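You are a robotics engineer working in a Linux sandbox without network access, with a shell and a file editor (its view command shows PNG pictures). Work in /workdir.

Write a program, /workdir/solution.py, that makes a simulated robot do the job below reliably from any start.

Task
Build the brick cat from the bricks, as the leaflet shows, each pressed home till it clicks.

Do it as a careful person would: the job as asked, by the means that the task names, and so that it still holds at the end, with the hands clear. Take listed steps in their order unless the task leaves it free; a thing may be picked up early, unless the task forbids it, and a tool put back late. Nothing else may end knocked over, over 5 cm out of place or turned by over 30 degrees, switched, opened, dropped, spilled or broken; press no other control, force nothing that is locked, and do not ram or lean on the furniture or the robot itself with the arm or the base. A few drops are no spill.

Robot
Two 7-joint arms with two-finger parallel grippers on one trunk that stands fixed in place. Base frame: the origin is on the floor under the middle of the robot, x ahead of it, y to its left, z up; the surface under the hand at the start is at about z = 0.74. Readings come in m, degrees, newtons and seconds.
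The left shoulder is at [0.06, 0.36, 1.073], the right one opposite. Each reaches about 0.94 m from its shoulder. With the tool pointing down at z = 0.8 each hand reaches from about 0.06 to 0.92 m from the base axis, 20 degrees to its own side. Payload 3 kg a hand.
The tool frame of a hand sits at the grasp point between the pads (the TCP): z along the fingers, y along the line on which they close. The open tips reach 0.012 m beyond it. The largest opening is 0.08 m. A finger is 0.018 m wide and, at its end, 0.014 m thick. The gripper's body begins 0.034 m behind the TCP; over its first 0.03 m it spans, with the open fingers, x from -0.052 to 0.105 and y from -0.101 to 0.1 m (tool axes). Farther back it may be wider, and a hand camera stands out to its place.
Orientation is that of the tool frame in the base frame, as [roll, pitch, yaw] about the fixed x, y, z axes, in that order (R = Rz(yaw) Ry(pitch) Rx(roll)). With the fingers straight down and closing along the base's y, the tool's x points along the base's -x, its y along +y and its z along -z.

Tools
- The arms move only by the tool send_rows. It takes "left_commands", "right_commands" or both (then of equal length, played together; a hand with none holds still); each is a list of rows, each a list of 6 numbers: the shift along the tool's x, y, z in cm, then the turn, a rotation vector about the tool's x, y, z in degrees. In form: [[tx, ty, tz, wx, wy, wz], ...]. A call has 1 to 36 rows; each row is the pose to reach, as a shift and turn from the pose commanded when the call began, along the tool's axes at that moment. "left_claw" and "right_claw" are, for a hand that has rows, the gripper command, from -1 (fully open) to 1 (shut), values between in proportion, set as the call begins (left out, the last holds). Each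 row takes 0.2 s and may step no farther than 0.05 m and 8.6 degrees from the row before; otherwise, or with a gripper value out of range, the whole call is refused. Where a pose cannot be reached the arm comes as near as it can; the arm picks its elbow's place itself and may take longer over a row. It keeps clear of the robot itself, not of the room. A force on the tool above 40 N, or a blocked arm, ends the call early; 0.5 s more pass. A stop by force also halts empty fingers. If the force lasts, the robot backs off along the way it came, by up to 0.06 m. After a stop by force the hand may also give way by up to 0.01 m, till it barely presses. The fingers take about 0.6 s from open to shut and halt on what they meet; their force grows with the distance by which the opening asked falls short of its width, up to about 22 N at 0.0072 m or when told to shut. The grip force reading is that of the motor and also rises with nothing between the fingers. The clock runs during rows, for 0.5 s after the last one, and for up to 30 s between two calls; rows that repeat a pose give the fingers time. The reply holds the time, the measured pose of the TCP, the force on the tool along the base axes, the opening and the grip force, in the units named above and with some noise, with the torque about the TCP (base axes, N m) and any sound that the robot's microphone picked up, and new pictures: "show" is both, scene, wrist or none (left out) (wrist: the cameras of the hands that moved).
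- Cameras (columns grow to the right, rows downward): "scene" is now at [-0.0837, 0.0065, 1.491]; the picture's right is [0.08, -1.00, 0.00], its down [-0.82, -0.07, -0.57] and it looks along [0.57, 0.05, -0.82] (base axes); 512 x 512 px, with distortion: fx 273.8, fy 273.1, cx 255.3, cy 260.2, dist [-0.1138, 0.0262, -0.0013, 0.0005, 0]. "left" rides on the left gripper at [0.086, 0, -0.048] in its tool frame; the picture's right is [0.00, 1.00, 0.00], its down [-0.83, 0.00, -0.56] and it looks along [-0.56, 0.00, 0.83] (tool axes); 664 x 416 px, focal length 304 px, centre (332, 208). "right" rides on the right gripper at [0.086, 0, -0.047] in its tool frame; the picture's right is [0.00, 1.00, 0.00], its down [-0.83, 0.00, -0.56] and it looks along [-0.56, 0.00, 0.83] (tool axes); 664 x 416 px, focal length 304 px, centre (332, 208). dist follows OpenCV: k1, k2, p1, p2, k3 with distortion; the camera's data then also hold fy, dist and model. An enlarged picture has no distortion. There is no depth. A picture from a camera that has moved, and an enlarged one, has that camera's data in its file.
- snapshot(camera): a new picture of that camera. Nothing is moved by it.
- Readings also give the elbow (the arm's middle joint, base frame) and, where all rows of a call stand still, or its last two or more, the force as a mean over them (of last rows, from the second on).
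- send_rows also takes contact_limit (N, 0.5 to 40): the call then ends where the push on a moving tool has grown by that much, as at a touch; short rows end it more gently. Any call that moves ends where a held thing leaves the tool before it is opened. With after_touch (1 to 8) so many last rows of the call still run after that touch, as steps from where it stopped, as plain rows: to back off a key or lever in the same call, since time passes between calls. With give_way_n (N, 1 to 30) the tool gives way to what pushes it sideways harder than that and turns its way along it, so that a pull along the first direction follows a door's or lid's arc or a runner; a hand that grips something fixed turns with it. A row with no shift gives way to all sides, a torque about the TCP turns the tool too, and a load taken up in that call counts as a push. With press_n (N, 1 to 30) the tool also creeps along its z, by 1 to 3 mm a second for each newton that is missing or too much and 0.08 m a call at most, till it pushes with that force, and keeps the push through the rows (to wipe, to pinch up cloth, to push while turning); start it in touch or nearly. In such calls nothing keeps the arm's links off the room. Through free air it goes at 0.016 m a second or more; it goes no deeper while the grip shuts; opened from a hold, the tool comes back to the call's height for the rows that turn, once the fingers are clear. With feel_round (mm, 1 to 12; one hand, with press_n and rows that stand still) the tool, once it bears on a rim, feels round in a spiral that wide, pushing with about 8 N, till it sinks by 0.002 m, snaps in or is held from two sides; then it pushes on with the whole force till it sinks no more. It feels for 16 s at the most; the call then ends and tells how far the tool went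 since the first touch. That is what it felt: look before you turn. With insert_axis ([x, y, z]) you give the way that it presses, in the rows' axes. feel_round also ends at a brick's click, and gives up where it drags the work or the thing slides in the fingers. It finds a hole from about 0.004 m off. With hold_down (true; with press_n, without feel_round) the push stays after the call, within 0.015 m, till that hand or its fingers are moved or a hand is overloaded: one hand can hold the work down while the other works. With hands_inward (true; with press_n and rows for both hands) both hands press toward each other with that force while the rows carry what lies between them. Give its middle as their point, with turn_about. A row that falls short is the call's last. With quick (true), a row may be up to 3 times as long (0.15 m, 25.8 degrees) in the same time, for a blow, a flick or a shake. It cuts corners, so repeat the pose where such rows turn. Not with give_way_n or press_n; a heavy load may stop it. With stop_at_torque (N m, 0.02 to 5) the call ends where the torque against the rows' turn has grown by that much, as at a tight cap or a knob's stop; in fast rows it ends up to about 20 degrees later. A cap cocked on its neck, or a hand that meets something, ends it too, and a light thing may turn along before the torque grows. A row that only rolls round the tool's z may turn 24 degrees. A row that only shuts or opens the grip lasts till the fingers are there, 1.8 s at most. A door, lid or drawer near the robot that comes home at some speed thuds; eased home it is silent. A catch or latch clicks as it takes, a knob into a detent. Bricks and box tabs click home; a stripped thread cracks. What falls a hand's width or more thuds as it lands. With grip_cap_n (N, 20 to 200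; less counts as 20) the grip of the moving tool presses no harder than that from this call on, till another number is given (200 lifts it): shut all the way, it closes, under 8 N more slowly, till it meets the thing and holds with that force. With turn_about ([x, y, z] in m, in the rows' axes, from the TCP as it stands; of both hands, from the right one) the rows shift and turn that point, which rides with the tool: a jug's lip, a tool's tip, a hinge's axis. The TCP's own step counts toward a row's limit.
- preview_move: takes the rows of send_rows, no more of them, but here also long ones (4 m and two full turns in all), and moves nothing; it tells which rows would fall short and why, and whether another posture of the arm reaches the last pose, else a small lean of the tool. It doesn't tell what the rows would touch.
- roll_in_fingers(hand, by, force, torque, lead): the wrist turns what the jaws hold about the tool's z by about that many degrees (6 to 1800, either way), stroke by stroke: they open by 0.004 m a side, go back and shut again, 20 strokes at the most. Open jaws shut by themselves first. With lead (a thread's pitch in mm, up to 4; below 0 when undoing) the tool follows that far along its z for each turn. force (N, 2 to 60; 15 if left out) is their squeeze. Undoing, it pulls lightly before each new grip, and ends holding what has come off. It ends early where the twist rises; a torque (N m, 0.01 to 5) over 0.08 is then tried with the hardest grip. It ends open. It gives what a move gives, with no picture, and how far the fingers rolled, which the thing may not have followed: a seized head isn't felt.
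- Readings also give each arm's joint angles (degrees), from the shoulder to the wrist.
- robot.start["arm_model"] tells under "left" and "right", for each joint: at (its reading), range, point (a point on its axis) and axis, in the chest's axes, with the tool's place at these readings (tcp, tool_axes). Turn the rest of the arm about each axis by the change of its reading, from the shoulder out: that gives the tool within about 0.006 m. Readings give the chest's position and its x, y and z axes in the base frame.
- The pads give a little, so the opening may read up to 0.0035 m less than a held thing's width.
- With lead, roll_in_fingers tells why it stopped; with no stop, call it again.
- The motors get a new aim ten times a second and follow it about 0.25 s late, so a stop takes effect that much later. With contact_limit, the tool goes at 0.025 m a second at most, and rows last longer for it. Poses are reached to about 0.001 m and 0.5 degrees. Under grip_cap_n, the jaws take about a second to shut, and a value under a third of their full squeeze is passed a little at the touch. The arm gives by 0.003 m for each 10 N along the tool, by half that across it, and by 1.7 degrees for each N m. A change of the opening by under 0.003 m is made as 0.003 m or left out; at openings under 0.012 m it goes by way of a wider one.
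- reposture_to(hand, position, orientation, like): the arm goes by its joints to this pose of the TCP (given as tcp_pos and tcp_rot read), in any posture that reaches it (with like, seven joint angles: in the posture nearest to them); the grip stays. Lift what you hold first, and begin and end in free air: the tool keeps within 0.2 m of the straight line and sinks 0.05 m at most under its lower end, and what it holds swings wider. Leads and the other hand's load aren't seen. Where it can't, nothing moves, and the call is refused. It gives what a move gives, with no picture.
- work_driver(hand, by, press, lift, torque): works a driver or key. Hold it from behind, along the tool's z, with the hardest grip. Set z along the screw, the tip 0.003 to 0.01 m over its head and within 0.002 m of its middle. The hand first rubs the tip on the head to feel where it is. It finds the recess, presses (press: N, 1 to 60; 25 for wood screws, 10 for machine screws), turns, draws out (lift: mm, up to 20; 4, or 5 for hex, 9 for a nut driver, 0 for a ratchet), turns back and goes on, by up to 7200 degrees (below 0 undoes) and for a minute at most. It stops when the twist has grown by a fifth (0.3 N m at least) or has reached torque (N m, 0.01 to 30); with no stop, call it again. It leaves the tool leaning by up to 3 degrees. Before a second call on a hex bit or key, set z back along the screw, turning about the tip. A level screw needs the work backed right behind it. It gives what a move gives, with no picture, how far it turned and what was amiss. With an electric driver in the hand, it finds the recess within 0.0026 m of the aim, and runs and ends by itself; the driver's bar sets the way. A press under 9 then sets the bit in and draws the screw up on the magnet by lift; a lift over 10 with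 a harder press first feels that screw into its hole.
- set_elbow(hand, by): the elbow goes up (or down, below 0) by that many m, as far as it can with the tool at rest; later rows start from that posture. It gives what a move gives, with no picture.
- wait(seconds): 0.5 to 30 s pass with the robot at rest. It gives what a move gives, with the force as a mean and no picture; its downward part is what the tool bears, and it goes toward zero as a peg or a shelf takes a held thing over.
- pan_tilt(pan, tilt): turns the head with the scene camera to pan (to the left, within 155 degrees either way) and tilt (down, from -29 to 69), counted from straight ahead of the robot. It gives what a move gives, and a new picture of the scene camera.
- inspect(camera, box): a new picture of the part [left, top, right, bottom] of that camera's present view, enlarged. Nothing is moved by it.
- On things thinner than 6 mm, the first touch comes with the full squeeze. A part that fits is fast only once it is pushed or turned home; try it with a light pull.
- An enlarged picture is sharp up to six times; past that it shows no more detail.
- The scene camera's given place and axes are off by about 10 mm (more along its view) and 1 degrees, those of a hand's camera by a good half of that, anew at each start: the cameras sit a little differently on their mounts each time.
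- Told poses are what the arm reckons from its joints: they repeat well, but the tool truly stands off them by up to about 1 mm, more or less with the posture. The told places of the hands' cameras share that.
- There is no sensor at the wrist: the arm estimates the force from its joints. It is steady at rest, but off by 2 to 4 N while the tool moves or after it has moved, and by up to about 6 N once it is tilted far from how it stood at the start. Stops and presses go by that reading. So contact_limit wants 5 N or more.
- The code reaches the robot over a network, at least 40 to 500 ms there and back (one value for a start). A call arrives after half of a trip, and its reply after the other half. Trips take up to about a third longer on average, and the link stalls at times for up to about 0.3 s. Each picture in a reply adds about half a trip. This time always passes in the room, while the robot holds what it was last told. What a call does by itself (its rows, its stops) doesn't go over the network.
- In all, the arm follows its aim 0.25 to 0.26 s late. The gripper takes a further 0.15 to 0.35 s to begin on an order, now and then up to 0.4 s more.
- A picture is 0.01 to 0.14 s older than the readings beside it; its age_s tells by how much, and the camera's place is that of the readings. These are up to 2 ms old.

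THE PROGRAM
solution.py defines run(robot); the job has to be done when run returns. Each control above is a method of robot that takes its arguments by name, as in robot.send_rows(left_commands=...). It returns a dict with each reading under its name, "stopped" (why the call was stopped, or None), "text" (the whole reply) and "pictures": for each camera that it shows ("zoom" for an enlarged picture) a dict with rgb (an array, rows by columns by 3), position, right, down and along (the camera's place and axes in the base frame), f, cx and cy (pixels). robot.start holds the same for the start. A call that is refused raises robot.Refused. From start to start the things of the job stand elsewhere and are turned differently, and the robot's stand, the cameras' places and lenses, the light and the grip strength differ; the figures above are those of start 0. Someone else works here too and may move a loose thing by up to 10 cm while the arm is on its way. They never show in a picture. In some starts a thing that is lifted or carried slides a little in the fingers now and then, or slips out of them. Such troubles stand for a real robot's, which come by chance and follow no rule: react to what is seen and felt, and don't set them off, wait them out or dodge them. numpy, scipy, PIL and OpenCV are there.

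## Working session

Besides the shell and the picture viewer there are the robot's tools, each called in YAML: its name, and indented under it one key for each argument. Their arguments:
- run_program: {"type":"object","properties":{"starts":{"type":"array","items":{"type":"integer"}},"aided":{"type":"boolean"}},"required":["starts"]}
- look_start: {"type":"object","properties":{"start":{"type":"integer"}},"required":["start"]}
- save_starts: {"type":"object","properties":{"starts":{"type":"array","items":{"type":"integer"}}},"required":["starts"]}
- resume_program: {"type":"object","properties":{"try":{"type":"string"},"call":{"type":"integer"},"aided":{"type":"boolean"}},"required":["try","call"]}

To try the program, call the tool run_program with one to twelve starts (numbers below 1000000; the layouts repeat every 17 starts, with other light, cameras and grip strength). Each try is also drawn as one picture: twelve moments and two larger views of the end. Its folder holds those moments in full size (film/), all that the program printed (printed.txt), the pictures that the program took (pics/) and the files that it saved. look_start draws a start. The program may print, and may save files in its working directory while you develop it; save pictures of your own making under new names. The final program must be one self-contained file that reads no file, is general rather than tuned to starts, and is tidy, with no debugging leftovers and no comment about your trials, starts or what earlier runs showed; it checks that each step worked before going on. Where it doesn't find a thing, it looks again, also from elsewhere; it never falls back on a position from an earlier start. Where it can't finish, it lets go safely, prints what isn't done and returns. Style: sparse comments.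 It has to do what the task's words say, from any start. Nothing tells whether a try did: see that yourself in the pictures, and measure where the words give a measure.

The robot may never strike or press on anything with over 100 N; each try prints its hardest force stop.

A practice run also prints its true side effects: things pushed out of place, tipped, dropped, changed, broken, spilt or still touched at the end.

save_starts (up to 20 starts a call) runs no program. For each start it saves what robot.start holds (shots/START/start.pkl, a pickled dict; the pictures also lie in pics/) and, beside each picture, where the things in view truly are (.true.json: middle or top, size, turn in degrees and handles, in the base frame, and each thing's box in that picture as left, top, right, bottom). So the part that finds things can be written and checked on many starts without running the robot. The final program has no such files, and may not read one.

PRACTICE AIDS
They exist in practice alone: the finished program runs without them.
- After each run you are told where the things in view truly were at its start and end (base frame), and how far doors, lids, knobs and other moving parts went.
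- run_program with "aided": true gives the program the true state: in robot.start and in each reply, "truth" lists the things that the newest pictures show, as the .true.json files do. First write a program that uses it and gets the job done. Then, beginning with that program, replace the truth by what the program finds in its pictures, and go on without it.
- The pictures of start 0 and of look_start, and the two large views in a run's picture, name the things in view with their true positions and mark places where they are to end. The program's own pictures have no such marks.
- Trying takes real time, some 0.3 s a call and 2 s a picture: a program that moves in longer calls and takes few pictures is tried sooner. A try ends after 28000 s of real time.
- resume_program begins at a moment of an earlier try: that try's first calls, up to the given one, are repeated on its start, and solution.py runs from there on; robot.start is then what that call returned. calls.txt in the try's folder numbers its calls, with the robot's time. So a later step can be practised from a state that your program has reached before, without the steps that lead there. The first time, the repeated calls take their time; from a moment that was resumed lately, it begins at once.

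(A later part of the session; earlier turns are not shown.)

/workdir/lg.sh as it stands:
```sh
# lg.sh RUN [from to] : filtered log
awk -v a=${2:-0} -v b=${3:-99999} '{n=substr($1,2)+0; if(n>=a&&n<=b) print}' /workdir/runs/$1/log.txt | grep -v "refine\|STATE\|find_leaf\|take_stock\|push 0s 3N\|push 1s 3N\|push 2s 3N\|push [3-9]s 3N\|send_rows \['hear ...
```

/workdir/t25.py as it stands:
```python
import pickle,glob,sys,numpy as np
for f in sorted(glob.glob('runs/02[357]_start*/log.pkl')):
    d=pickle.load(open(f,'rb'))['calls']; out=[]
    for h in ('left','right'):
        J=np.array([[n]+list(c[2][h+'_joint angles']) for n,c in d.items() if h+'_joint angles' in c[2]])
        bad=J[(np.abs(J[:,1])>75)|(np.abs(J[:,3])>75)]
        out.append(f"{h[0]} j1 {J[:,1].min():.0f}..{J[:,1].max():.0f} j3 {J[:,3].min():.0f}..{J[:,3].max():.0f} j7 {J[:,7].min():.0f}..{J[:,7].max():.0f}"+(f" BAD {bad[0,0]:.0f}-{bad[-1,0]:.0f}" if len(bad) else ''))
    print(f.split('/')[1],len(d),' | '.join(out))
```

run_program:
  starts: [413,414,415,416,417,418,419,420,421,422,423,424]

```text
start 413: the program ran to its end; ended at 1555 s after 623 calls; force stops 0; side effects: none; picture: runs/029_start413/film.png
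truly, at the start (base frame, m): green base plate middle [0.701, -0.032, 0.745], turned -108.0 degrees; white two-by-two brick middle [0.735, -0.147, 0.752], turned 106.0 degrees; white two-by-two brick middle [0.601, 0.071, 0.752], turned 63.0 degrees; orange two-by-six brick middle [0.788, -0.158, 0.752], turned 90.0 degrees; orange two-by-four brick middle [0.591, -0.242, 0.752], turned 111.0 degrees; white two-by-two brick middle [0.731, 0.162, 0.752], turned 80.0 degrees; red two-by-two building plate middle [0.796, 0.282, 0.745], turned 72.0 degrees; brown one-by-two brick middle [0.589, -0.084, 0.752], turned 84.0 degrees; orange two-by-three brick middle [0.85, 0.249, 0.752], turned 85.0 degrees; white one-by-two brick middle [0.563, 0.221, 0.752], turned 97.0 degrees; orange two-by-four brick middle [0.727, 0.289, 0.752], turned -92.0 degrees; pink one-by-two building tile middle [0.578, -0.173, 0.743], turned -85.0 degrees; brown one-by-two sloped brick middle [0.652, 0.125, 0.752], turned 84.0 degrees; brown one-by-two sloped brick middle [0.791, 0.187, 0.752], turned 75.0 degrees
truly, at the end (base frame, m): green base plate middle [0.681, -0.033, 0.745], turned -105.0 degrees; white two-by-two brick middle [0.673, -0.063, 0.758], turned 75.0 degrees; white two-by-two brick middle [0.69, -0.002, 0.758], turned 75.0 degrees; orange two-by-six brick middle [0.681, -0.033, 0.777], turned 75.0 degrees; orange two-by-four brick middle [0.686, -0.017, 0.797], turned 75.0 degrees; white two-by-two brick middle [0.673, -0.063, 0.797], turned 75.0 degrees; red two-by-two building plate middle [0.673, -0.063, 0.809], turned 165.0 degrees; brown one-by-two brick middle [0.692, 0.006, 0.816], turned 165.0 degrees; orange two-by-three brick middle [0.671, -0.071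, 0.822], turned 75.0 degrees; white one-by-two brick middle [0.692, 0.006, 0.835], turned 165.0 degrees; orange two-by-four brick middle [0.673, -0.063, 0.841], turned -15.0 degrees; pink one-by-two building tile middle [0.667, -0.087, 0.833], turned -15.0 degrees; brown one-by-two sloped brick middle [0.696, -0.07, 0.861], turned -105.0 degrees; brown one-by-two sloped brick middle [0.65, -0.057, 0.861], turned -105.0 degrees
Step 5: the white 2x2 brick slipped out of the fingers.
Step 10: the orange 2x4 brick slipped out of the fingers.
Step 11: the pink tile cannot be taken as it lies.
Step 13: the brown sloped brick slipped out of the fingers.
The cat is built.

start 414: the program ran to its end; ended at 1408 s after 640 calls; force stops 0; side effects: none; picture: runs/029_start414/film.png
truly, at the start (base frame, m): green base plate middle [0.692, 0.005, 0.745], turned -124.0 degrees; white two-by-two brick middle [0.731, -0.119, 0.752], turned 76.0 degrees; white two-by-two brick middle [0.715, 0.129, 0.752], turned 58.0 degrees; orange two-by-six brick middle [0.815, -0.128, 0.752], turned 78.0 degrees; orange two-by-four brick middle [0.731, -0.247, 0.752], turned 78.0 degrees; white two-by-two brick middle [0.763, 0.205, 0.752], turned 69.0 degrees; red two-by-two building plate middle [0.783, 0.308, 0.745], turned 108.0 degrees; brown one-by-two brick middle [0.642, -0.116, 0.752], turned 80.0 degrees; orange two-by-three brick middle [0.833, 0.156, 0.752], turned 84.0 degrees; white one-by-two brick middle [0.623, 0.258, 0.752], turned 92.0 degrees; orange two-by-four brick middle [0.713, 0.325, 0.752], turned -122.0 degrees; pink one-by-two building tile middle [0.621, -0.211, 0.743], turned -77.0 degrees; brown one-by-two sloped brick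 middle [0.775, 0.123, 0.752], turned 93.0 degrees; brown one-by-two sloped brick middle [0.55, 0.169, 0.752], turned 105.0 degrees
truly, at the end (base frame, m): green base plate middle [0.679, 0.006, 0.745], turned -125.0 degrees; white two-by-two brick middle [0.661, -0.02, 0.758], turned 55.0 degrees; orange two-by-six brick middle [0.679, 0.006, 0.777], turned 55.0 degrees; orange two-by-four brick middle [0.688, 0.019, 0.797], turned 55.0 degrees; white two-by-two brick middle [0.661, -0.02, 0.797], turned 55.0 degrees; brown one-by-two brick middle [0.702, 0.039, 0.816], turned 145.0 degrees; orange two-by-three brick middle [0.656, -0.027, 0.822], turned 55.0 degrees; white one-by-two brick middle [0.702, 0.039, 0.835], turned 145.0 degrees; orange two-by-four brick middle [0.661, -0.02, 0.841], turned -35.0 degrees; pink one-by-two building tile middle [0.647, -0.04, 0.833], turned -35.0 degrees; brown one-by-two sloped brick middle [0.681, -0.034, 0.861], turned -125.0 degrees; brown one-by-two sloped brick middle [0.641, -0.007, 0.861], turned -125.0 degrees
Step 1: the orange 2x3 brick has moved.
Step 9: the white 1x2 brick slipped out of the fingers.
Step 13: the brown sloped brick slipped out of the fingers.
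The cat is built.

start 415: the program ran to its end; ended at 1222 s after 498 calls; force stops 0; side effects: none; picture: runs/029_start415/film.png
truly, at the start (base frame, m): green base plate middle [0.745, -0.017, 0.745], turned -109.0 degrees; white two-by-two brick middle [0.603, -0.144, 0.752], turned 122.0 degrees; white two-by-two brick middle [0.601, 0.203, 0.752], turned 121.0 degrees; orange two-by-six brick middle [0.785, -0.153, 0.752], turned 66.0 degrees; orange two-by-four brick middle [0.76, -0.263, 0.752], turned 106.0 degrees; white two-by-two brick middle [0.72, 0.177, 0.752], turned 73.0 degrees; red two-by-two building plate middle [0.774, 0.292, 0.745], turned 99.0 degrees; brown one-by-two brick middle [0.605, -0.087, 0.752], turned 106.0 degrees; orange two-by-three brick middle [0.899, 0.292, 0.752], turned 112.0 degrees; white one-by-two brick middle [0.795, 0.199, 0.752], turned 129.0 degrees; orange two-by-four brick middle [0.709, 0.272, 0.752], turned -94.0 degrees; pink one-by-two building tile middle [0.553, -0.207, 0.743], turned -99.0 degrees; brown one-by-two sloped brick middle [0.562, 0.121, 0.752], turned 108.0 degrees; brown one-by-two sloped brick middle [0.634, 0.146, 0.752], turned 96.0 degrees; leaflet middle [0.992, -0.067, 0.873], turned -73.0 degrees
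truly, at the end (base frame, m): green base plate middle [0.702, -0.011, 0.745], turned -110.0 degrees; white two-by-two brick middle [0.692, -0.041, 0.758], turned 160.0 degrees; white two-by-two brick middle [0.692, -0.041, 0.796], turned 160.0 degrees; orange two-by-six brick middle [0.703, -0.011, 0.777], turned 70.0 degrees; orange two-by-four brick middle [0.708, 0.004, 0.797], turned 70.0 degrees; white two-by-two brick middle [0.713, 0.019, 0.758], turned 70.0 degrees; brown one-by-two brick middle [0.716, 0.027, 0.816], turned 160.0 degrees; orange two-by-three brick middle [0.689, -0.048, 0.822], turned 70.0 degrees; white one-by-two brick middle [0.716, 0.027, 0.835], turned 161.0 degrees; orange two-by-four brick middle [0.692, -0.041, 0.841], turned -20.0 degrees; pink one-by-two building tile middle [0.684, -0.064, 0.833], turned -20.0 degrees; brown one-by-two sloped brick middle [0.669, -0.033, 0.86], turned -110.0 degrees; brown one-by-two sloped brick middle [0.714, -0.049, 0.861], turned -109.0 degrees
Step 3: the orange 2x6 brick slipped out of the fingers.
Step 7: the brown 1x2 brick slipped out of the fingers.
The cat is built.

start 416: the program ran to its end; ended at 1320 s after 555 calls; force stops 0; side effects: none; picture: runs/029_start416/film.png
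truly, at the start (base frame, m): green base plate middle [0.755, -0.002, 0.745], turned -83.0 degrees; white two-by-two brick middle [0.66, -0.097, 0.752], turned 123.0 degrees; white two-by-two brick middle [0.64, 0.058, 0.752], turned 103.0 degrees; orange two-by-six brick middle [0.849, -0.077, 0.752], turned 78.0 degrees; orange two-by-four brick middle [0.733, -0.231, 0.752], turned 113.0 degrees; white two-by-two brick middle [0.709, 0.101, 0.752], turned 84.0 degrees; red two-by-two building plate middle [0.807, 0.297, 0.745], turned 67.0 degrees; brown one-by-two brick middle [0.75, -0.155, 0.752], turned 57.0 degrees; orange two-by-three brick middle [0.86, 0.236, 0.752], turned 88.0 degrees; white one-by-two brick middle [0.65, 0.315, 0.752], turned 73.0 degrees; orange two-by-four brick middle [0.707, 0.277, 0.752], turned -81.0 degrees; pink one-by-two building tile middle [0.791, -0.248, 0.743], turned -95.0 degrees; brown one-by-two sloped brick middle [0.65, 0.135, 0.752], turned 120.0 degrees; brown one-by-two sloped brick middle [0.737, 0.172, 0.752], turned 96.0 degrees
truly, at the end (base frame, m): green base plate middle [0.706, 0.018, 0.745], turned -86.0 degrees; white two-by-two brick middle [0.708, -0.014, 0.797], turned -176.0 degrees; white two-by-two brick middle [0.708, -0.014, 0.758], turned 94.0 degrees; orange two-by-six brick middle [0.706, 0.018, 0.777], turned 94.0 degrees; orange two-by-four brick middle [0.705, 0.034, 0.797], turned 94.0 degrees; white two-by-two brick middle [0.704, 0.05, 0.758], turned 94.0 degrees; red two-by-two building plate middle [0.708, -0.014, 0.809], turned -86.0 degrees; brown one-by-two brick middle [0.703, 0.058, 0.816], turned 4.0 degrees; orange two-by-three brick middle [0.709, -0.022, 0.822],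 turned 94.0 degrees; white one-by-two brick middle [0.703, 0.058, 0.835], turned 4.0 degrees; orange two-by-four brick middle [0.708, -0.014, 0.841], turned 4.0 degrees; pink one-by-two building tile middle [0.71, -0.038, 0.833], turned -176.0 degrees; brown one-by-two sloped brick middle [0.732, -0.012, 0.861], turned -86.0 degrees; brown one-by-two sloped brick middle [0.684, -0.015, 0.86], turned -86.0 degrees
Step 4: the orange 2x4 brick slipped out of the fingers.
Step 6: the red 2x2 plate slipped out of the fingers.
The cat is built.

start 417: the program ran to its end; ended at 1354 s after 568 calls; force stops 1, the hardest at 40 N; side effects: none; picture: runs/029_start417/film.png
truly, at the start (base frame, m): green base plate middle [0.703, -0.018, 0.745], turned -75.0 degrees; white two-by-two brick middle [0.619, -0.062, 0.752], turned 103.0 degrees; white two-by-two brick middle [0.791, 0.09, 0.752], turned 116.0 degrees; orange two-by-six brick middle [0.841, -0.159, 0.752], turned 85.0 degrees; orange two-by-four brick middle [0.744, -0.253, 0.752], turned 84.0 degrees; white two-by-two brick middle [0.811, 0.153, 0.752], turned 65.0 degrees; red two-by-two building plate middle [0.703, 0.243, 0.745], turned 86.0 degrees; brown one-by-two brick middle [0.67, -0.133, 0.752], turned 61.0 degrees; orange two-by-three brick middle [0.862, 0.293, 0.752], turned 99.0 degrees; white one-by-two brick middle [0.586, 0.175, 0.752], turned 109.0 degrees; orange two-by-four brick middle [0.723, 0.315, 0.752], turned -83.0 degrees; pink one-by-two building tile middle [0.634, -0.225, 0.743], turned -99.0 degrees; brown one-by-two sloped brick middle [0.76, 0.206, 0.752], turned 85.0 degrees; brown one-by-two sloped brick middle [0.614, 0.099, 0.752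], turned 73.0 degrees
truly, at the end (base frame, m): green base plate middle [0.684, -0.017, 0.745], turned -76.0 degrees; white two-by-two brick middle [0.692, -0.048, 0.758], turned 104.0 degrees; white two-by-two brick middle [0.676, 0.014, 0.758], turned 104.0 degrees; orange two-by-six brick middle [0.684, -0.017, 0.777], turned 104.0 degrees; orange two-by-four brick middle [0.68, -0.001, 0.796], turned 104.0 degrees; white two-by-two brick middle [0.692, -0.048, 0.797], turned 104.0 degrees; red two-by-two building plate middle [0.691, -0.048, 0.809], turned -76.0 degrees; brown one-by-two brick middle [0.674, 0.022, 0.816], turned 14.0 degrees; orange two-by-three brick middle [0.693, -0.055, 0.822], turned 104.0 degrees; white one-by-two brick middle [0.674, 0.022, 0.835], turned -166.0 degrees; orange two-by-four brick middle [0.691, -0.048, 0.841], turned -166.0 degrees; pink one-by-two building tile middle [0.697, -0.071, 0.833], turned -166.0 degrees; brown one-by-two sloped brick middle [0.668, -0.054, 0.861], turned -76.0 degrees; brown one-by-two sloped brick middle [0.715, -0.042, 0.861], turned -76.0 degrees
Step 1: the orange 2x6 brick has moved.
Step 2: the white 2x2 brick slipped out of the fingers.
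Step 6: the fingers did not close well on the red 2x2 plate.
Step 12: the brown sloped brick slipped out of the fingers.
The cat is built.

start 418: the program ran to its end; ended at 1037 s after 497 calls; force stops 0; side effects: none; picture: runs/029_start418/film.png
truly, at the start (base frame, m): green base plate middle [0.689, -0.039, 0.745], turned -97.0 degrees; white two-by-two brick middle [0.721, -0.164, 0.752], turned 94.0 degrees; white two-by-two brick middle [0.819, 0.104, 0.752], turned 128.0 degrees; orange two-by-six brick middle [0.801, -0.132, 0.752], turned 65.0 degrees; orange two-by-four brick middle [0.614, -0.206, 0.752], turned 91.0 degrees; white two-by-two brick middle [0.841, 0.232, 0.752], turned 71.0 degrees; red two-by-two building plate middle [0.77, 0.334, 0.745], turned 60.0 degrees; brown one-by-two brick middle [0.773, -0.044, 0.752], turned 52.0 degrees; orange two-by-three brick middle [0.872, 0.319, 0.752], turned 83.0 degrees; white one-by-two brick middle [0.756, 0.24, 0.752], turned 89.0 degrees; orange two-by-four brick middle [0.703, 0.317, 0.752], turned -86.0 degrees; pink one-by-two building tile middle [0.673, -0.261, 0.743], turned -117.0 degrees; brown one-by-two sloped brick middle [0.724, 0.097, 0.752], turned 80.0 degrees; brown one-by-two sloped brick middle [0.583, 0.169, 0.752], turned 105.0 degrees
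truly, at the end (base frame, m): green base plate middle [0.611, 0.007, 0.745], turned -96.0 degrees; white two-by-two brick middle [0.614, 0.039, 0.758], turned 84.0 degrees; white two-by-two brick middle [0.607, -0.024, 0.758], turned 175.0 degrees; orange two-by-six brick middle [0.611, 0.007, 0.777], turned 84.0 degrees; orange two-by-four brick middle [0.612, 0.023, 0.797], turned 84.0 degrees; white two-by-two brick middle [0.608, -0.024, 0.797], turned 85.0 degrees; red two-by-two building plate middle [0.608, -0.024, 0.809], turned 85.0 degrees; brown one-by-two brick middle [0.614, 0.047, 0.816], turned -5.0 degrees; orange two-by-three brick middle [0.607, -0.032, 0.822], turned 85.0 degrees; white one-by-two brick middle [0.614, 0.047, 0.835], turned 174.0 degrees; orange two-by-four brick middle [0.608, -0.024, 0.841], turned -6.0 degrees; pink one-by-two building tile middle [0.605, -0.048, 0.833], turned 174.0 degrees; brown one-by-two sloped brick middle [0.632, -0.027, 0.861], turned -95.0 degrees; brown one-by-two sloped brick middle [0.584, -0.022, 0.861], turned -95.0 degrees
Step 1: the white 2x2 brick slipped out of the fingers.
Step 3: the orange 2x6 brick slipped out of the fingers.
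Step 4: the orange 2x4 brick slipped out of the fingers.
The cat is built.

start 419: the program ran to its end; ended at 1022 s after 473 calls; force stops 0; side effects: none; picture: runs/029_start419/film.png
truly, at the start (base frame, m): green base plate middle [0.686, -0.006, 0.745], turned -78.0 degrees; white two-by-two brick middle [0.708, -0.185, 0.752], turned 60.0 degrees; white two-by-two brick middle [0.817, 0.092, 0.752], turned 87.0 degrees; orange two-by-six brick middle [0.819, -0.088, 0.752], turned 105.0 degrees; orange two-by-four brick middle [0.773, -0.271, 0.752], turned 82.0 degrees; white two-by-two brick middle [0.818, 0.167, 0.752], turned 84.0 degrees; red two-by-two building plate middle [0.742, 0.184, 0.745], turned 103.0 degrees; brown one-by-two brick middle [0.638, -0.157, 0.752], turned 83.0 degrees; orange two-by-three brick middle [0.763, 0.358, 0.752], turned 86.0 degrees; white one-by-two brick middle [0.584, 0.308, 0.752], turned 67.0 degrees; orange two-by-four brick middle [0.717, 0.273, 0.752], turned -79.0 degrees; pink one-by-two building tile middle [0.64, -0.223, 0.743], turned -82.0 degrees; brown one-by-two sloped brick middle [0.752, 0.111, 0.752], turned 82.0 degrees; brown one-by-two sloped brick middle [0.659, 0.269, 0.752], turned 125.0 degrees
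truly, at the end (base frame, m): green base plate middle [0.672, -0.002, 0.745], turned -81.0 degrees; white two-by-two brick middle [0.667, 0.03, 0.758], turned 99.0 degrees; white two-by-two brick middle [0.677, -0.033, 0.758], turned 99.0 degrees; orange two-by-six brick middle [0.672, -0.002, 0.777], turned 99.0 degrees; orange two-by-four brick middle [0.677, -0.033, 0.841], turned 10.0 degrees; white two-by-two brick middle [0.677, -0.033, 0.797], turned 99.0 degrees; red two-by-two building plate middle [0.677, -0.033, 0.809], turned 99.0 degrees; brown one-by-two brick middle [0.665, 0.038, 0.816], turned 9.0 degrees; orange two-by-three brick middle [0.679, -0.041, 0.822], turned 100.0 degrees; white one-by-two brick middle [0.665, 0.038, 0.835], turned 9.0 degrees; orange two-by-four brick middle [0.669, 0.014, 0.797], turned -80.0 degrees; pink one-by-two building tile middle [0.681, -0.057, 0.833], turned -170.0 degrees; brown one-by-two sloped brick middle [0.701, -0.029, 0.861], turned -81.0 degrees; brown one-by-two sloped brick middle [0.654, -0.037, 0.861], turned -81.0 degrees
Step 1: the orange 2x6 brick has moved.
Step 4: the orange 2x4 brick slipped out of the fingers.
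Step 4: the orange 2x4 brick is no longer where it was.
Step 9: the white 1x2 brick slipped out of the fingers.
The cat is built.

start 420: the program ran to its end; ended at 1154 s after 494 calls; force stops 0; side effects: none; picture: runs/029_start420/film.png
truly, at the start (base frame, m): green base plate middle [0.695, -0.045, 0.745], turned -52.0 degrees; white two-by-two brick middle [0.706, -0.153, 0.752], turned 104.0 degrees; white two-by-two brick middle [0.774, 0.102, 0.752], turned 59.0 degrees; orange two-by-six brick middle [0.773, -0.193, 0.752], turned 92.0 degrees; orange two-by-four brick middle [0.607, -0.22, 0.752], turned 103.0 degrees; white two-by-two brick middle [0.714, 0.103, 0.752], turned 114.0 degrees; red two-by-two building plate middle [0.77, 0.297, 0.745], turned 94.0 degrees; brown one-by-two brick middle [0.579, -0.122, 0.752], turned 83.0 degrees; orange two-by-three brick middle [0.885, 0.261, 0.752], turned 101.0 degrees; white one-by-two brick middle [0.702, 0.342, 0.752], turned 74.0 degrees; orange two-by-four brick middle [0.708, 0.27, 0.752], turned -95.0 degrees; pink one-by-two building tile middle [0.687, -0.209, 0.743], turned -109.0 degrees; brown one-by-two sloped brick middle [0.611, 0.145, 0.752], turned 122.0 degrees; brown one-by-two sloped brick middle [0.636, 0.201, 0.752], turned 120.0 degrees
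truly, at the end (base frame, m): green base plate middle [0.657, -0.023, 0.745], turned -52.0 degrees; white two-by-two brick middle [0.638, 0.002, 0.758], turned 128.0 degrees; white two-by-two brick middle [0.677, -0.049, 0.796], turned 38.0 degrees; orange two-by-six brick middle [0.657, -0.023, 0.777], turned 128.0 degrees; orange two-by-four brick middle [0.647, -0.011, 0.796], turned 128.0 degrees; white two-by-two brick middle [0.677, -0.049, 0.758], turned 128.0 degrees; brown one-by-two brick middle [0.633, 0.008, 0.816], turned 38.0 degrees; orange two-by-three brick middle [0.682, -0.055, 0.822], turned 128.0 degrees; white one-by-two brick middle [0.633, 0.008, 0.835], turned 38.0 degrees; orange two-by-four brick middle [0.677, -0.049, 0.841], turned -142.0 degrees; pink one-by-two building tile middle [0.691, -0.068, 0.833], turned -142.0 degrees; brown one-by-two sloped brick middle [0.695, -0.034, 0.861], turned -52.0 degrees; brown one-by-two sloped brick middle [0.658, -0.063, 0.86], turned -52.0 degrees
Step 7: the brown 1x2 brick has moved.
Step 7: the brown 1x2 brick slipped out of the fingers.
Step 8: the orange 2x3 brick slipped out of the fingers.
The cat is built.

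start 421: the program ran to its end; ended at 1996 s after 851 calls; force stops 0; side effects: none; picture: runs/029_start421/film.png
truly, at the start (base frame, m): green base plate middle [0.704, 0.038, 0.745], turned -89.0 degrees; white two-by-two brick middle [0.699, -0.097, 0.752], turned 81.0 degrees; white two-by-two brick middle [0.624, 0.096, 0.752], turned 117.0 degrees; orange two-by-six brick middle [0.775, -0.172, 0.752], turned 95.0 degrees; orange two-by-four brick middle [0.728, -0.272, 0.752], turned 92.0 degrees; white two-by-two brick middle [0.715, 0.184, 0.752], turned 61.0 degrees; red two-by-two building plate middle [0.781, 0.254, 0.745], turned 101.0 degrees; brown one-by-two brick middle [0.724, -0.16, 0.752], turned 94.0 degrees; orange two-by-three brick middle [0.878, 0.29, 0.752], turned 53.0 degrees; white one-by-two brick middle [0.643, 0.321, 0.752], turned 76.0 degrees; orange two-by-four brick middle [0.73, 0.276, 0.752], turned -89.0 degrees; pink one-by-two building tile middle [0.582, -0.113, 0.743], turned -68.0 degrees; brown one-by-two sloped brick middle [0.771, 0.188, 0.752], turned 126.0 degrees; brown one-by-two sloped brick middle [0.613, 0.232, 0.752], turned 64.0 degrees; leaflet middle [0.933, -0.072, 0.873], turned -85.0 degrees
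truly, at the end (base frame, m): green base plate middle [0.606, 0.039, 0.745], turned -88.0 degrees; white two-by-two brick middle [0.604, 0.071, 0.758], turned 92.0 degrees; orange two-by-six brick middle [0.605, 0.039, 0.777], turned 92.0 degrees; white two-by-two brick middle [0.607, 0.007, 0.797], turned 92.0 degrees; red two-by-two building plate middle [0.719, 0.155, 0.745], turned 176.0 degrees; orange two-by-three brick middle [0.781, 0.359, 0.752], turned 83.0 degrees; white one-by-two brick middle [0.643, 0.321, 0.752], turned 76.0 degrees; orange two-by-four brick middle [0.605, 0.055, 0.797], turned -88.0 degrees; pink one-by-two building tile middle [0.582, -0.113, 0.743], turned -68.0 degrees; brown one-by-two sloped brick middle [0.581, 0.139, 0.752], turned 124.0 degrees; brown one-by-two sloped brick middle [0.613, 0.232, 0.752], turned 64.0 degrees; leaflet middle [0.933, -0.072, 0.873], turned -85.0 degrees
Step 6: the red 2x2 plate slipped out of the fingers.
Step 6: the red 2x2 plate cannot be taken as it lies.
(stopped by the call limit)

start 422: the program ran to its end; ended at 1111 s after 536 calls; force stops 0; side effects: none; picture: runs/029_start422/film.png
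truly, at the start (base frame, m): green base plate middle [0.735, -0.032, 0.745], turned -88.0 degrees; white two-by-two brick middle [0.709, -0.184, 0.752], turned 128.0 degrees; white two-by-two brick middle [0.823, 0.168, 0.752], turned 58.0 degrees; orange two-by-six brick middle [0.841, -0.144, 0.752], turned 92.0 degrees; orange two-by-four brick middle [0.782, -0.146, 0.752], turned 97.0 degrees; white two-by-two brick middle [0.709, 0.13, 0.752], turned 95.0 degrees; red two-by-two building plate middle [0.807, 0.249, 0.745], turned 71.0 degrees; brown one-by-two brick middle [0.623, -0.144, 0.752], turned 69.0 degrees; orange two-by-three brick middle [0.87, 0.272, 0.752], turned 79.0 degrees; white one-by-two brick middle [0.77, 0.186, 0.752], turned 104.0 degrees; orange two-by-four brick middle [0.706, 0.269, 0.752], turned -104.0 degrees; pink one-by-two building tile middle [0.661, -0.146, 0.743], turned -95.0 degrees; brown one-by-two sloped brick middle [0.58, 0.086, 0.752], turned 66.0 degrees; brown one-by-two sloped brick middle [0.657, 0.178, 0.752], turned 118.0 degrees
truly, at the end (base frame, m): green base plate middle [0.687, -0.012, 0.745], turned -88.0 degrees; white two-by-two brick middle [0.685, 0.02, 0.758], turned 92.0 degrees; white two-by-two brick middle [0.688, -0.044, 0.797], turned 92.0 degrees; orange two-by-six brick middle [0.687, -0.012, 0.777], turned -88.0 degrees; orange two-by-four brick middle [0.686, 0.004, 0.797], turned 92.0 degrees; red two-by-two building plate middle [0.688, -0.044, 0.809], turned 92.0 degrees; brown one-by-two brick middle [0.685, 0.028, 0.816], turned 2.0 degrees; orange two-by-three brick middle [0.688, -0.052, 0.822], turned 92.0 degrees; white one-by-two brick middle [0.685, 0.028, 0.835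], turned -178.0 degrees; orange two-by-four brick middle [0.688, -0.044, 0.841], turned -178.0 degrees; pink one-by-two building tile middle [0.689, -0.068, 0.833], turned 2.0 degrees; brown one-by-two sloped brick middle [0.712, -0.043, 0.861], turned -88.0 degrees; brown one-by-two sloped brick middle [0.664, -0.045, 0.861], turned -88.0 degrees
Step 3: the orange 2x6 brick is no longer where it was.
Step 10: the orange 2x4 brick slipped out of the fingers.
Step 11: the pink tile slipped out of the fingers.
The cat is built.

start 423: the program ran to its end; ended at 1860 s after 851 calls; force stops 0; side effects: none; picture: runs/029_start423/film.png
truly, at the start (base frame, m): green base plate middle [0.711, 0.039, 0.745], turned -97.0 degrees; white two-by-two brick middle [0.78, -0.1, 0.752], turned 57.0 degrees; white two-by-two brick middle [0.783, 0.06, 0.752], turned 88.0 degrees; orange two-by-six brick middle [0.787, -0.194, 0.752], turned 102.0 degrees; orange two-by-four brick middle [0.613, -0.242, 0.752], turned 74.0 degrees; white two-by-two brick middle [0.793, 0.142, 0.752], turned 87.0 degrees; red two-by-two building plate middle [0.816, 0.311, 0.745], turned 87.0 degrees; brown one-by-two brick middle [0.572, -0.163, 0.752], turned 95.0 degrees; orange two-by-three brick middle [0.895, 0.305, 0.752], turned 61.0 degrees; white one-by-two brick middle [0.628, 0.294, 0.752], turned 76.0 degrees; orange two-by-four brick middle [0.708, 0.274, 0.752], turned -81.0 degrees; pink one-by-two building tile middle [0.735, -0.239, 0.743], turned -87.0 degrees; brown one-by-two sloped brick middle [0.62, 0.068, 0.752], turned 95.0 degrees; brown one-by-two sloped brick middle [0.565, 0.208, 0.752], turned 101.0 degrees
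truly, at the end (base frame, m): green base plate middle [0.654, 0.012, 0.745], turned -95.0 degrees; white two-by-two brick middle [0.656, 0.044, 0.758], turned 85.0 degrees; white two-by-two brick middle [0.651, -0.02, 0.758], turned 85.0 degrees; orange two-by-six brick middle [0.654, 0.012, 0.777], turned 85.0 degrees; orange two-by-four brick middle [0.655, 0.028, 0.797], turned 85.0 degrees; white two-by-two brick middle [0.651, -0.02, 0.797], turned 85.0 degrees; red two-by-two building plate middle [0.651, -0.02, 0.809], turned 85.0 degrees; brown one-by-two brick middle [0.657, 0.051, 0.816], turned -5.0 degrees; orange two-by-three brick middle [0.65, -0.028, 0.822], turned 85.0 degrees; white one-by-two brick middle [0.657, 0.051, 0.835], turned -5.0 degrees; orange two-by-four brick middle [0.651, -0.02, 0.841], turned -5.0 degrees; pink one-by-two building tile middle [0.649, -0.044, 0.833], turned -5.0 degrees; brown one-by-two sloped brick middle [0.627, -0.018, 0.861], turned -94.0 degrees; brown one-by-two sloped brick middle [0.675, -0.022, 0.861], turned -95.0 degrees
Step 1: the green base plate has moved.
Step 7: the brown 1x2 brick slipped out of the fingers.
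Step 12: the brown sloped brick slipped out of the fingers.
The cat is built.

start 424: the program ran to its end; ended at 1391 s after 627 calls; force stops 0; side effects: none; picture: runs/029_start424/film.png
truly, at the start (base frame, m): green base plate middle [0.732, -0.023, 0.745], turned -112.0 degrees; white two-by-two brick middle [0.721, -0.197, 0.752], turned 116.0 degrees; white two-by-two brick middle [0.638, 0.071, 0.752], turned 55.0 degrees; orange two-by-six brick middle [0.837, -0.061, 0.752], turned 89.0 degrees; orange two-by-four brick middle [0.791, -0.264, 0.752], turned 85.0 degrees; white two-by-two brick middle [0.698, 0.116, 0.752], turned 102.0 degrees; red two-by-two building plate middle [0.778, 0.187, 0.745], turned 89.0 degrees; brown one-by-two brick middle [0.614, -0.049, 0.752], turned 114.0 degrees; orange two-by-three brick middle [0.925, 0.277, 0.752], turned 61.0 degrees; white one-by-two brick middle [0.654, 0.291, 0.752], turned 80.0 degrees; orange two-by-four brick middle [0.587, 0.271, 0.752], turned -82.0 degrees; pink one-by-two building tile middle [0.577, -0.1, 0.743], turned -67.0 degrees; brown one-by-two sloped brick middle [0.647, 0.153, 0.752], turned 86.0 degrees; brown one-by-two sloped brick middle [0.715, 0.189, 0.752], turned 124.0 degrees
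truly, at the end (base frame, m): green base plate middle [0.701, -0.011, 0.745], turned -111.0 degrees; white two-by-two brick middle [0.69, -0.041, 0.797], turned 159.0 degrees; white two-by-two brick middle [0.69, -0.041, 0.758], turned 69.0 degrees; orange two-by-six brick middle [0.701, -0.011, 0.777], turned 69.0 degrees; orange two-by-four brick middle [0.707, 0.004, 0.797], turned 69.0 degrees; brown one-by-two brick middle [0.715, 0.026, 0.816], turned -21.0 degrees; orange two-by-three brick middle [0.687, -0.048, 0.822], turned 69.0 degrees; white one-by-two brick middle [0.715, 0.026, 0.835], turned 159.0 degrees; orange two-by-four brick middle [0.69, -0.041, 0.841], turned 159.0 degrees; pink one-by-two building tile middle [0.681, -0.063, 0.833], turned -21.0 degrees; brown one-by-two sloped brick middle [0.712, -0.049, 0.861], turned -111.0 degrees; brown one-by-two sloped brick middle [0.667, -0.032, 0.86], turned -111.0 degrees
Step 7: the brown 1x2 brick cannot be taken as it lies.
Step 7: the brown 1x2 brick slipped out of the fingers.
Step 8: the orange 2x3 brick is no longer where it was.
Step 10: the orange 2x4 brick slipped out of the fingers.
The cat is built.
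```

```bash
cd /workdir; grep "DROP" runs/029_start421/log.txt; W=190 sh lg.sh 029_start421 215 900 | grep -v "hover\|push\|watch_\|sight\|survey\|find_base\|send_rows \[\"stopped" | head -60
```

```text
[203] DROP red 2x2 plate [0.71 0.05 0.85]
[221] find_fallen 0s red 2x2 plate near [0.75 0.07 0.75] views 2 None
[230] find_fallen 7s red 2x2 plate near [0.73 0.07 0.77] views 3 None
[281] find_fallen 0s red 2x2 plate near [0.75 0.07 0.75] views 2 None
[290] find_fallen 10s red 2x2 plate near [0.73 0.07 0.77] views 3 [744.81 66.49 752.07] up [-0.01 -0.05 -1. ] 0.44
[290] plan_turn 2s None
[290] plan_drag 5s None
[297] pick 20s left white 2x2 brick (695.2,7.6,786.5|-88.8) grip [0. 0. 15.] [0.01 -0.01 -88.83] op 0.0312 held [-0.26 -0. 14.42]
[303] shift_cat 39s True (605.2,39.3,741.0|-88.0)
[315] find_fallen 11s red 2x2 plate near [0.75 0.07 0.75] views 2 [746.53 70.93 745.98] up [0. 0.01 -1. ] 0.88
[315] plan_turn 1s left cost 40.4 w 32 pick [5.49 -15.03 20.07] put [0.72 0.2 0.78] [-51.96 30. 60. ] up [0.97 0. -0.25]
[324] pick 27s left red 2x2 plate (746.6,70.9,751.3|-159.9) grip [-12.06 0.05 -4.65] [5.5 -15.03 20.1 ] op 0.0312 held [12.8 0. 0.47]
[329] set_down 30s (720.0,200.0,776.0|-120.0)
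[351] find_fallen 29s red 2x2 plate near [0.7 0.16 0.75] views 4 [696.28 160.29 746.04] up [0.01 0.01 -1. ] 0.83
[351] plan_turn 1s left cost 28.1 w 32 pick [10.32 18.29 -209.43] put [0.72 0.27 0.78] [51.96 -30. -120. ] up [-0. -0.99 -0.15]
[360] pick 36s left red 2x2 plate (695.8,160.0,751.3|-119.4) grip [-0.09 -0.02 -5.08] [10.3 18.3 -209.37] op 0.0308 held [1.58 0. 3.32]
[365] set_down 16s (720.0,275.0,776.0|60.0)
[390] find_fallen 28s red 2x2 plate near [0.74 0.31 0.75] views 5 [740.12 309.65 746.16] up [-0. -0. -1.] 0.65
[390] plan_turn 0s left cost 28.0 w 32 pick [17.32 -11.88 55.55] put [0.72 0.2 0.78] [-51.96 30. 60. ] up [-0. -0.99 -0.15]
[399] pick 36s left red 2x2 plate (739.9,309.3,751.5|145.6) grip [-0.02 -0.05 -4.96] [17.33 -11.87 55.59] op 0.0308 held [1.44 -0. 3.56]
[404] set_down 17s (720.0,200.0,776.0|-120.0)
[426] find_fallen 16s red 2x2 plate near [0.71 0.18 0.75] views 4 [708.62 175.33 746.08] up [0.01 0. -1. ] 0.70
[426] plan_turn 0s left cost 28.0 w 32 pick [-17.51 11.59 -123.51] put [0.72 0.3 0.78] [60. -0. -90.] up [0. -0.99 -0.15]
[435] pick 35s left red 2x2 plate (708.6,175.0,751.4|-33.3) grip [0.03 -0.05 -5.04] [-17.55 11.53 -123.32] op 0.0308 held [1.44 -0. 3.44]
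[440] set_down 24s (720.0,300.0,776.0|90.0)
[465] find_fallen 18s red 2x2 plate near [0.72 0.34 0.75] views 5 [719.84 338.92 746.27] up [0.01 0.01 -1. ] 0.78
[465] plan_turn 1s left cost 29.5 w 32 pick [-21. -0.11 -89.71] put [0.7 0.27 0.78] [51.96 -30. -120. ] up [0. -0.99 -0.15]
[474] pick 52s left red 2x2 plate (719.5,338.9,751.6|0.3) grip [0.1 -12.07 -4.76] [-21. -0.12 -89.66] op 0.0308 held [-9.91 -0. 7.09]
[479] set_down 25s (695.0,275.0,776.0|60.0)
[507] find_fallen 24s orange 2x4 brick near [0.51 0.16 0.75] views 6 None
[527] find_fallen 20s orange 2x4 brick near [0.54 0.2 0.78] views 6 None
[547] find_fallen 23s orange 2x4 brick near [0.59 0.15 0.76] views 6 None
[562] find_fallen 17s red 2x2 plate near [0.71 0.3 0.75] views 5 [705.62 294.21 746.19] up [-0. -0. -1.] 0.74
[570] plan_turn 0s left cost 32.8 w 32 pick [18.33 -10.24 60.81] put [0.72 0.2 0.78] [-51.96 30. 60. ] up [-0.99 -0. -0.15]
[580] pick 27s left red 2x2 plate (705.0,294.0,751.5|60.6) grip [-0.02 -0.02 -4.92] [18.29 -10.32 60.55] op 0.0308 held [1.13 0. 3.11]
[585] set_down 16s (720.0,200.0,776.0|-120.0)
[610] find_fallen 17s red 2x2 plate near [0.7 0.18 0.75] views 5 [701.45 176.21 746.3 ] up [0. 0. -1.] 0.74
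[610] plan_turn 0s left cost 28.1 w 32 pick [6.96 19.81 -199.37] put [0.72 0.3 0.78] [60. -0. -90.] up [0. 0.99 -0.15]
[620] pick 36s left red 2x2 plate (702.0,175.7,751.6|70.9) grip [0.01 0.02 -4.81] [6.86 19.85 -199.08] op 0.031 held [1.36 -0. 2.9 ]
[625] set_down 16s (720.0,300.0,776.0|90.0)
[650] find_fallen 14s red 2x2 plate near [0.72 0.34 0.75] views 5 [719.94 338.16 745.93] up [0.01 0. -1. ] 0.79
[650] plan_turn 0s left cost 33.5 w 32 pick [0.04 16. -180.16] put [0.72 0.32 0.78] [60. -0. -90.] up [0. 0.97 -0.24]
[659] pick 36s left red 2x2 plate (720.1,338.2,751.2|90.1) grip [0.02 12.05 -4.72] [-0.02 16. -179.94] op 0.0308 held [-10.92 0. 6.33]
[664] set_down 16s (720.0,325.0,776.0|90.0)
[689] find_fallen 14s red 2x2 plate near [0.72 0.35 0.75] views 5 [718.96 346.99 746.08] up [0.01 0. -1. ] 0.69
[689] plan_turn 0s left cost 34.6 w 32 pick [21. 0.2 90.55] put [0.72 0.2 0.78] [-51.96 30. 60. ] up [0.99 -0. -0.16]
[698] pick 33s left red 2x2 plate (718.8,347.7,751.4|-89.8) grip [11.98 -0.11 -5.06] [21. 0.08 90.22] op 0.0308 held [-9.86 0. 7.44]
[703] set_down 15s (720.0,200.0,776.0|-120.0)
[728] find_fallen 14s red 2x2 plate near [0.71 0.19 0.75] views 5 [709.72 184.09 746.27] up [0. 0. -1.] 0.83
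[728] plan_turn 0s left cost 28.5 w 32 pick [-18.36 10.19 -119.03] put [0.72 0.27 0.78] [51.96 -30. -120. ] up [0. -0.99 -0.15]
[737] pick 33s left red 2x2 plate (709.9,184.1,751.6|-29.0) grip [0.02 -12.05 -4.79] [-18.37 10.17 -118.97] op 0.0308 held [-10.64 -0. 7.68]
[742] set_down 17s (720.0,275.0,776.0|60.0)
[767] find_fallen 14s red 2x2 plate near [0.73 0.3 0.75] views 5 [731.29 294.44 746.15] up [0. 0. -1.] 0.81
[767] plan_turn 0s left cost 33.0 w 32 pick [18.19 -10.49 60.02] put [0.72 0.2 0.78] [-51.96 30. 60. ] up [-0.99 0. -0.16]
[776] pick 28s left red 2x2 plate (730.9,294.3,751.4|60.0) grip [0.05 0.02 -4.97] [18.19 -10.49 60.03] op 0.0308 held [1.75 -0. 3.89]
[781] set_down 17s (720.0,200.0,776.0|-120.0)
[806] find_fallen 15s red 2x2 plate near [0.7 0.17 0.75] views 5 [703.09 171.48 745.94] up [0.01 0. -1. ] 0.78
[806] add_next TROUBLE the red 2x2 plate cannot be taken as it lies
[806] work TROUBLE the red 2x2 plate cannot be taken as it lies
[809] plan_turn 0s left cost 31.8 w 32 pick [-16.5 -29.73 -209.03] put [0.72 0.22 0.8 ] [-46. 0. -90.] up [-0. 0.98 -0.18]
[818] pick 25s left red 2x2 plate (702.0,171.5,751.2|-119.2) grip [-0.08 -0.03 -5.73] [-16.6 -29.67 -209.22] op 0.0312 held [-2.36 0. 3.67]
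```

```bash
cd /workdir && grep -n "above 40\|40 N\|force on the tool went\|stopped" runs/029_start417/log.txt | grep -v "as much as was asked" | cut -c1-200; W=190 sh lg.sh 029_start417 290 345 | grep -v "hover\|push\|watch_\|sight\|survey\|find_base" | head -20;  python t25.py 2>/dev/null | tail -0; sed -i 's/02\[357\]_start/029_start/' t25.py; python t25.py
```

```text
173:[247] send_rows ['stopped in row 1 (left hand): the force on the tool passed its limit at 40 N (the readings are from after the stop); the commanded pose is now the measured one']
[290] feel 8s 1.2
[296] is_on 1s True 0.68
[304] pick 24s left orange 2x3 brick (781.4,339.0,740.4|100.2) grip [0. 0. 20.] [0. -0. -79.78] op 0.0305 held [-0.22 -0. 19.94]
[317] is_on 2s True 0.83
[324] pick 24s left white 1x2 brick (585.9,174.1,740.4|108.7) grip [0. 0. 20.] [0. -0. -71.25] op 0.0146 held [-1.06 0. 20.04]
[333] feel 9s 1.2
[339] is_on 1s True 0.97
029_start413 624 l j1 -43..32 j3 -2..61 j7 -177..113 | r j1 -25..30 j3 -8..56 j7 -178..108
029_start414 641 l j1 -46..52 j3 -18..49 j7 -183..102 | r j1 -18..32 j3 -10..32 j7 -102..70
029_start415 499 l j1 -24..38 j3 -10..32 j7 -158..107 | r j1 -26..33 j3 -7..52 j7 -177..102
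029_start416 556 l j1 -20..30 j3 -17..46 j7 -180..105 | r j1 -58..30 j3 -6..60 j7 -176..107
029_start417 569 l j1 -22..28 j3 -7..51 j7 -180..100 | r j1 -26..42 j3 -28..38 j7 -185..99
029_start418 498 l j1 -24..26 j3 -2..44 j7 -168..101 | r j1 -60..35 j3 -7..67 j7 -164..108
029_start419 474 l j1 -26..26 j3 -6..55 j7 -172..106 | r j1 -22..37 j3 -20..34 j7 -167..105
029_start420 495 l j1 -30..30 j3 -2..53 j7 -181..95 | r j1 -27..48 j3 -24..51 j7 -198..95
029_start421 852 l j1 -102..40 j3 -18..128 j7 -177..119 BAD 525-541 | r j1 -25..33 j3 -9..39 j7 -133..98
029_start422 537 l j1 -24..30 j3 -13..31 j7 -172..84 | r j1 -30..40 j3 -19..44 j7 -181..106
029_start423 852 l j1 -38..34 j3 -26..70 j7 -184..119 | r j1 -24..37 j3 -8..34 j7 -104..101
029_start424 628 l j1 -46..33 j3 -9..53 j7 -179..109 | r j1 -27..40 j3 -10..52 j7 -185..107
```

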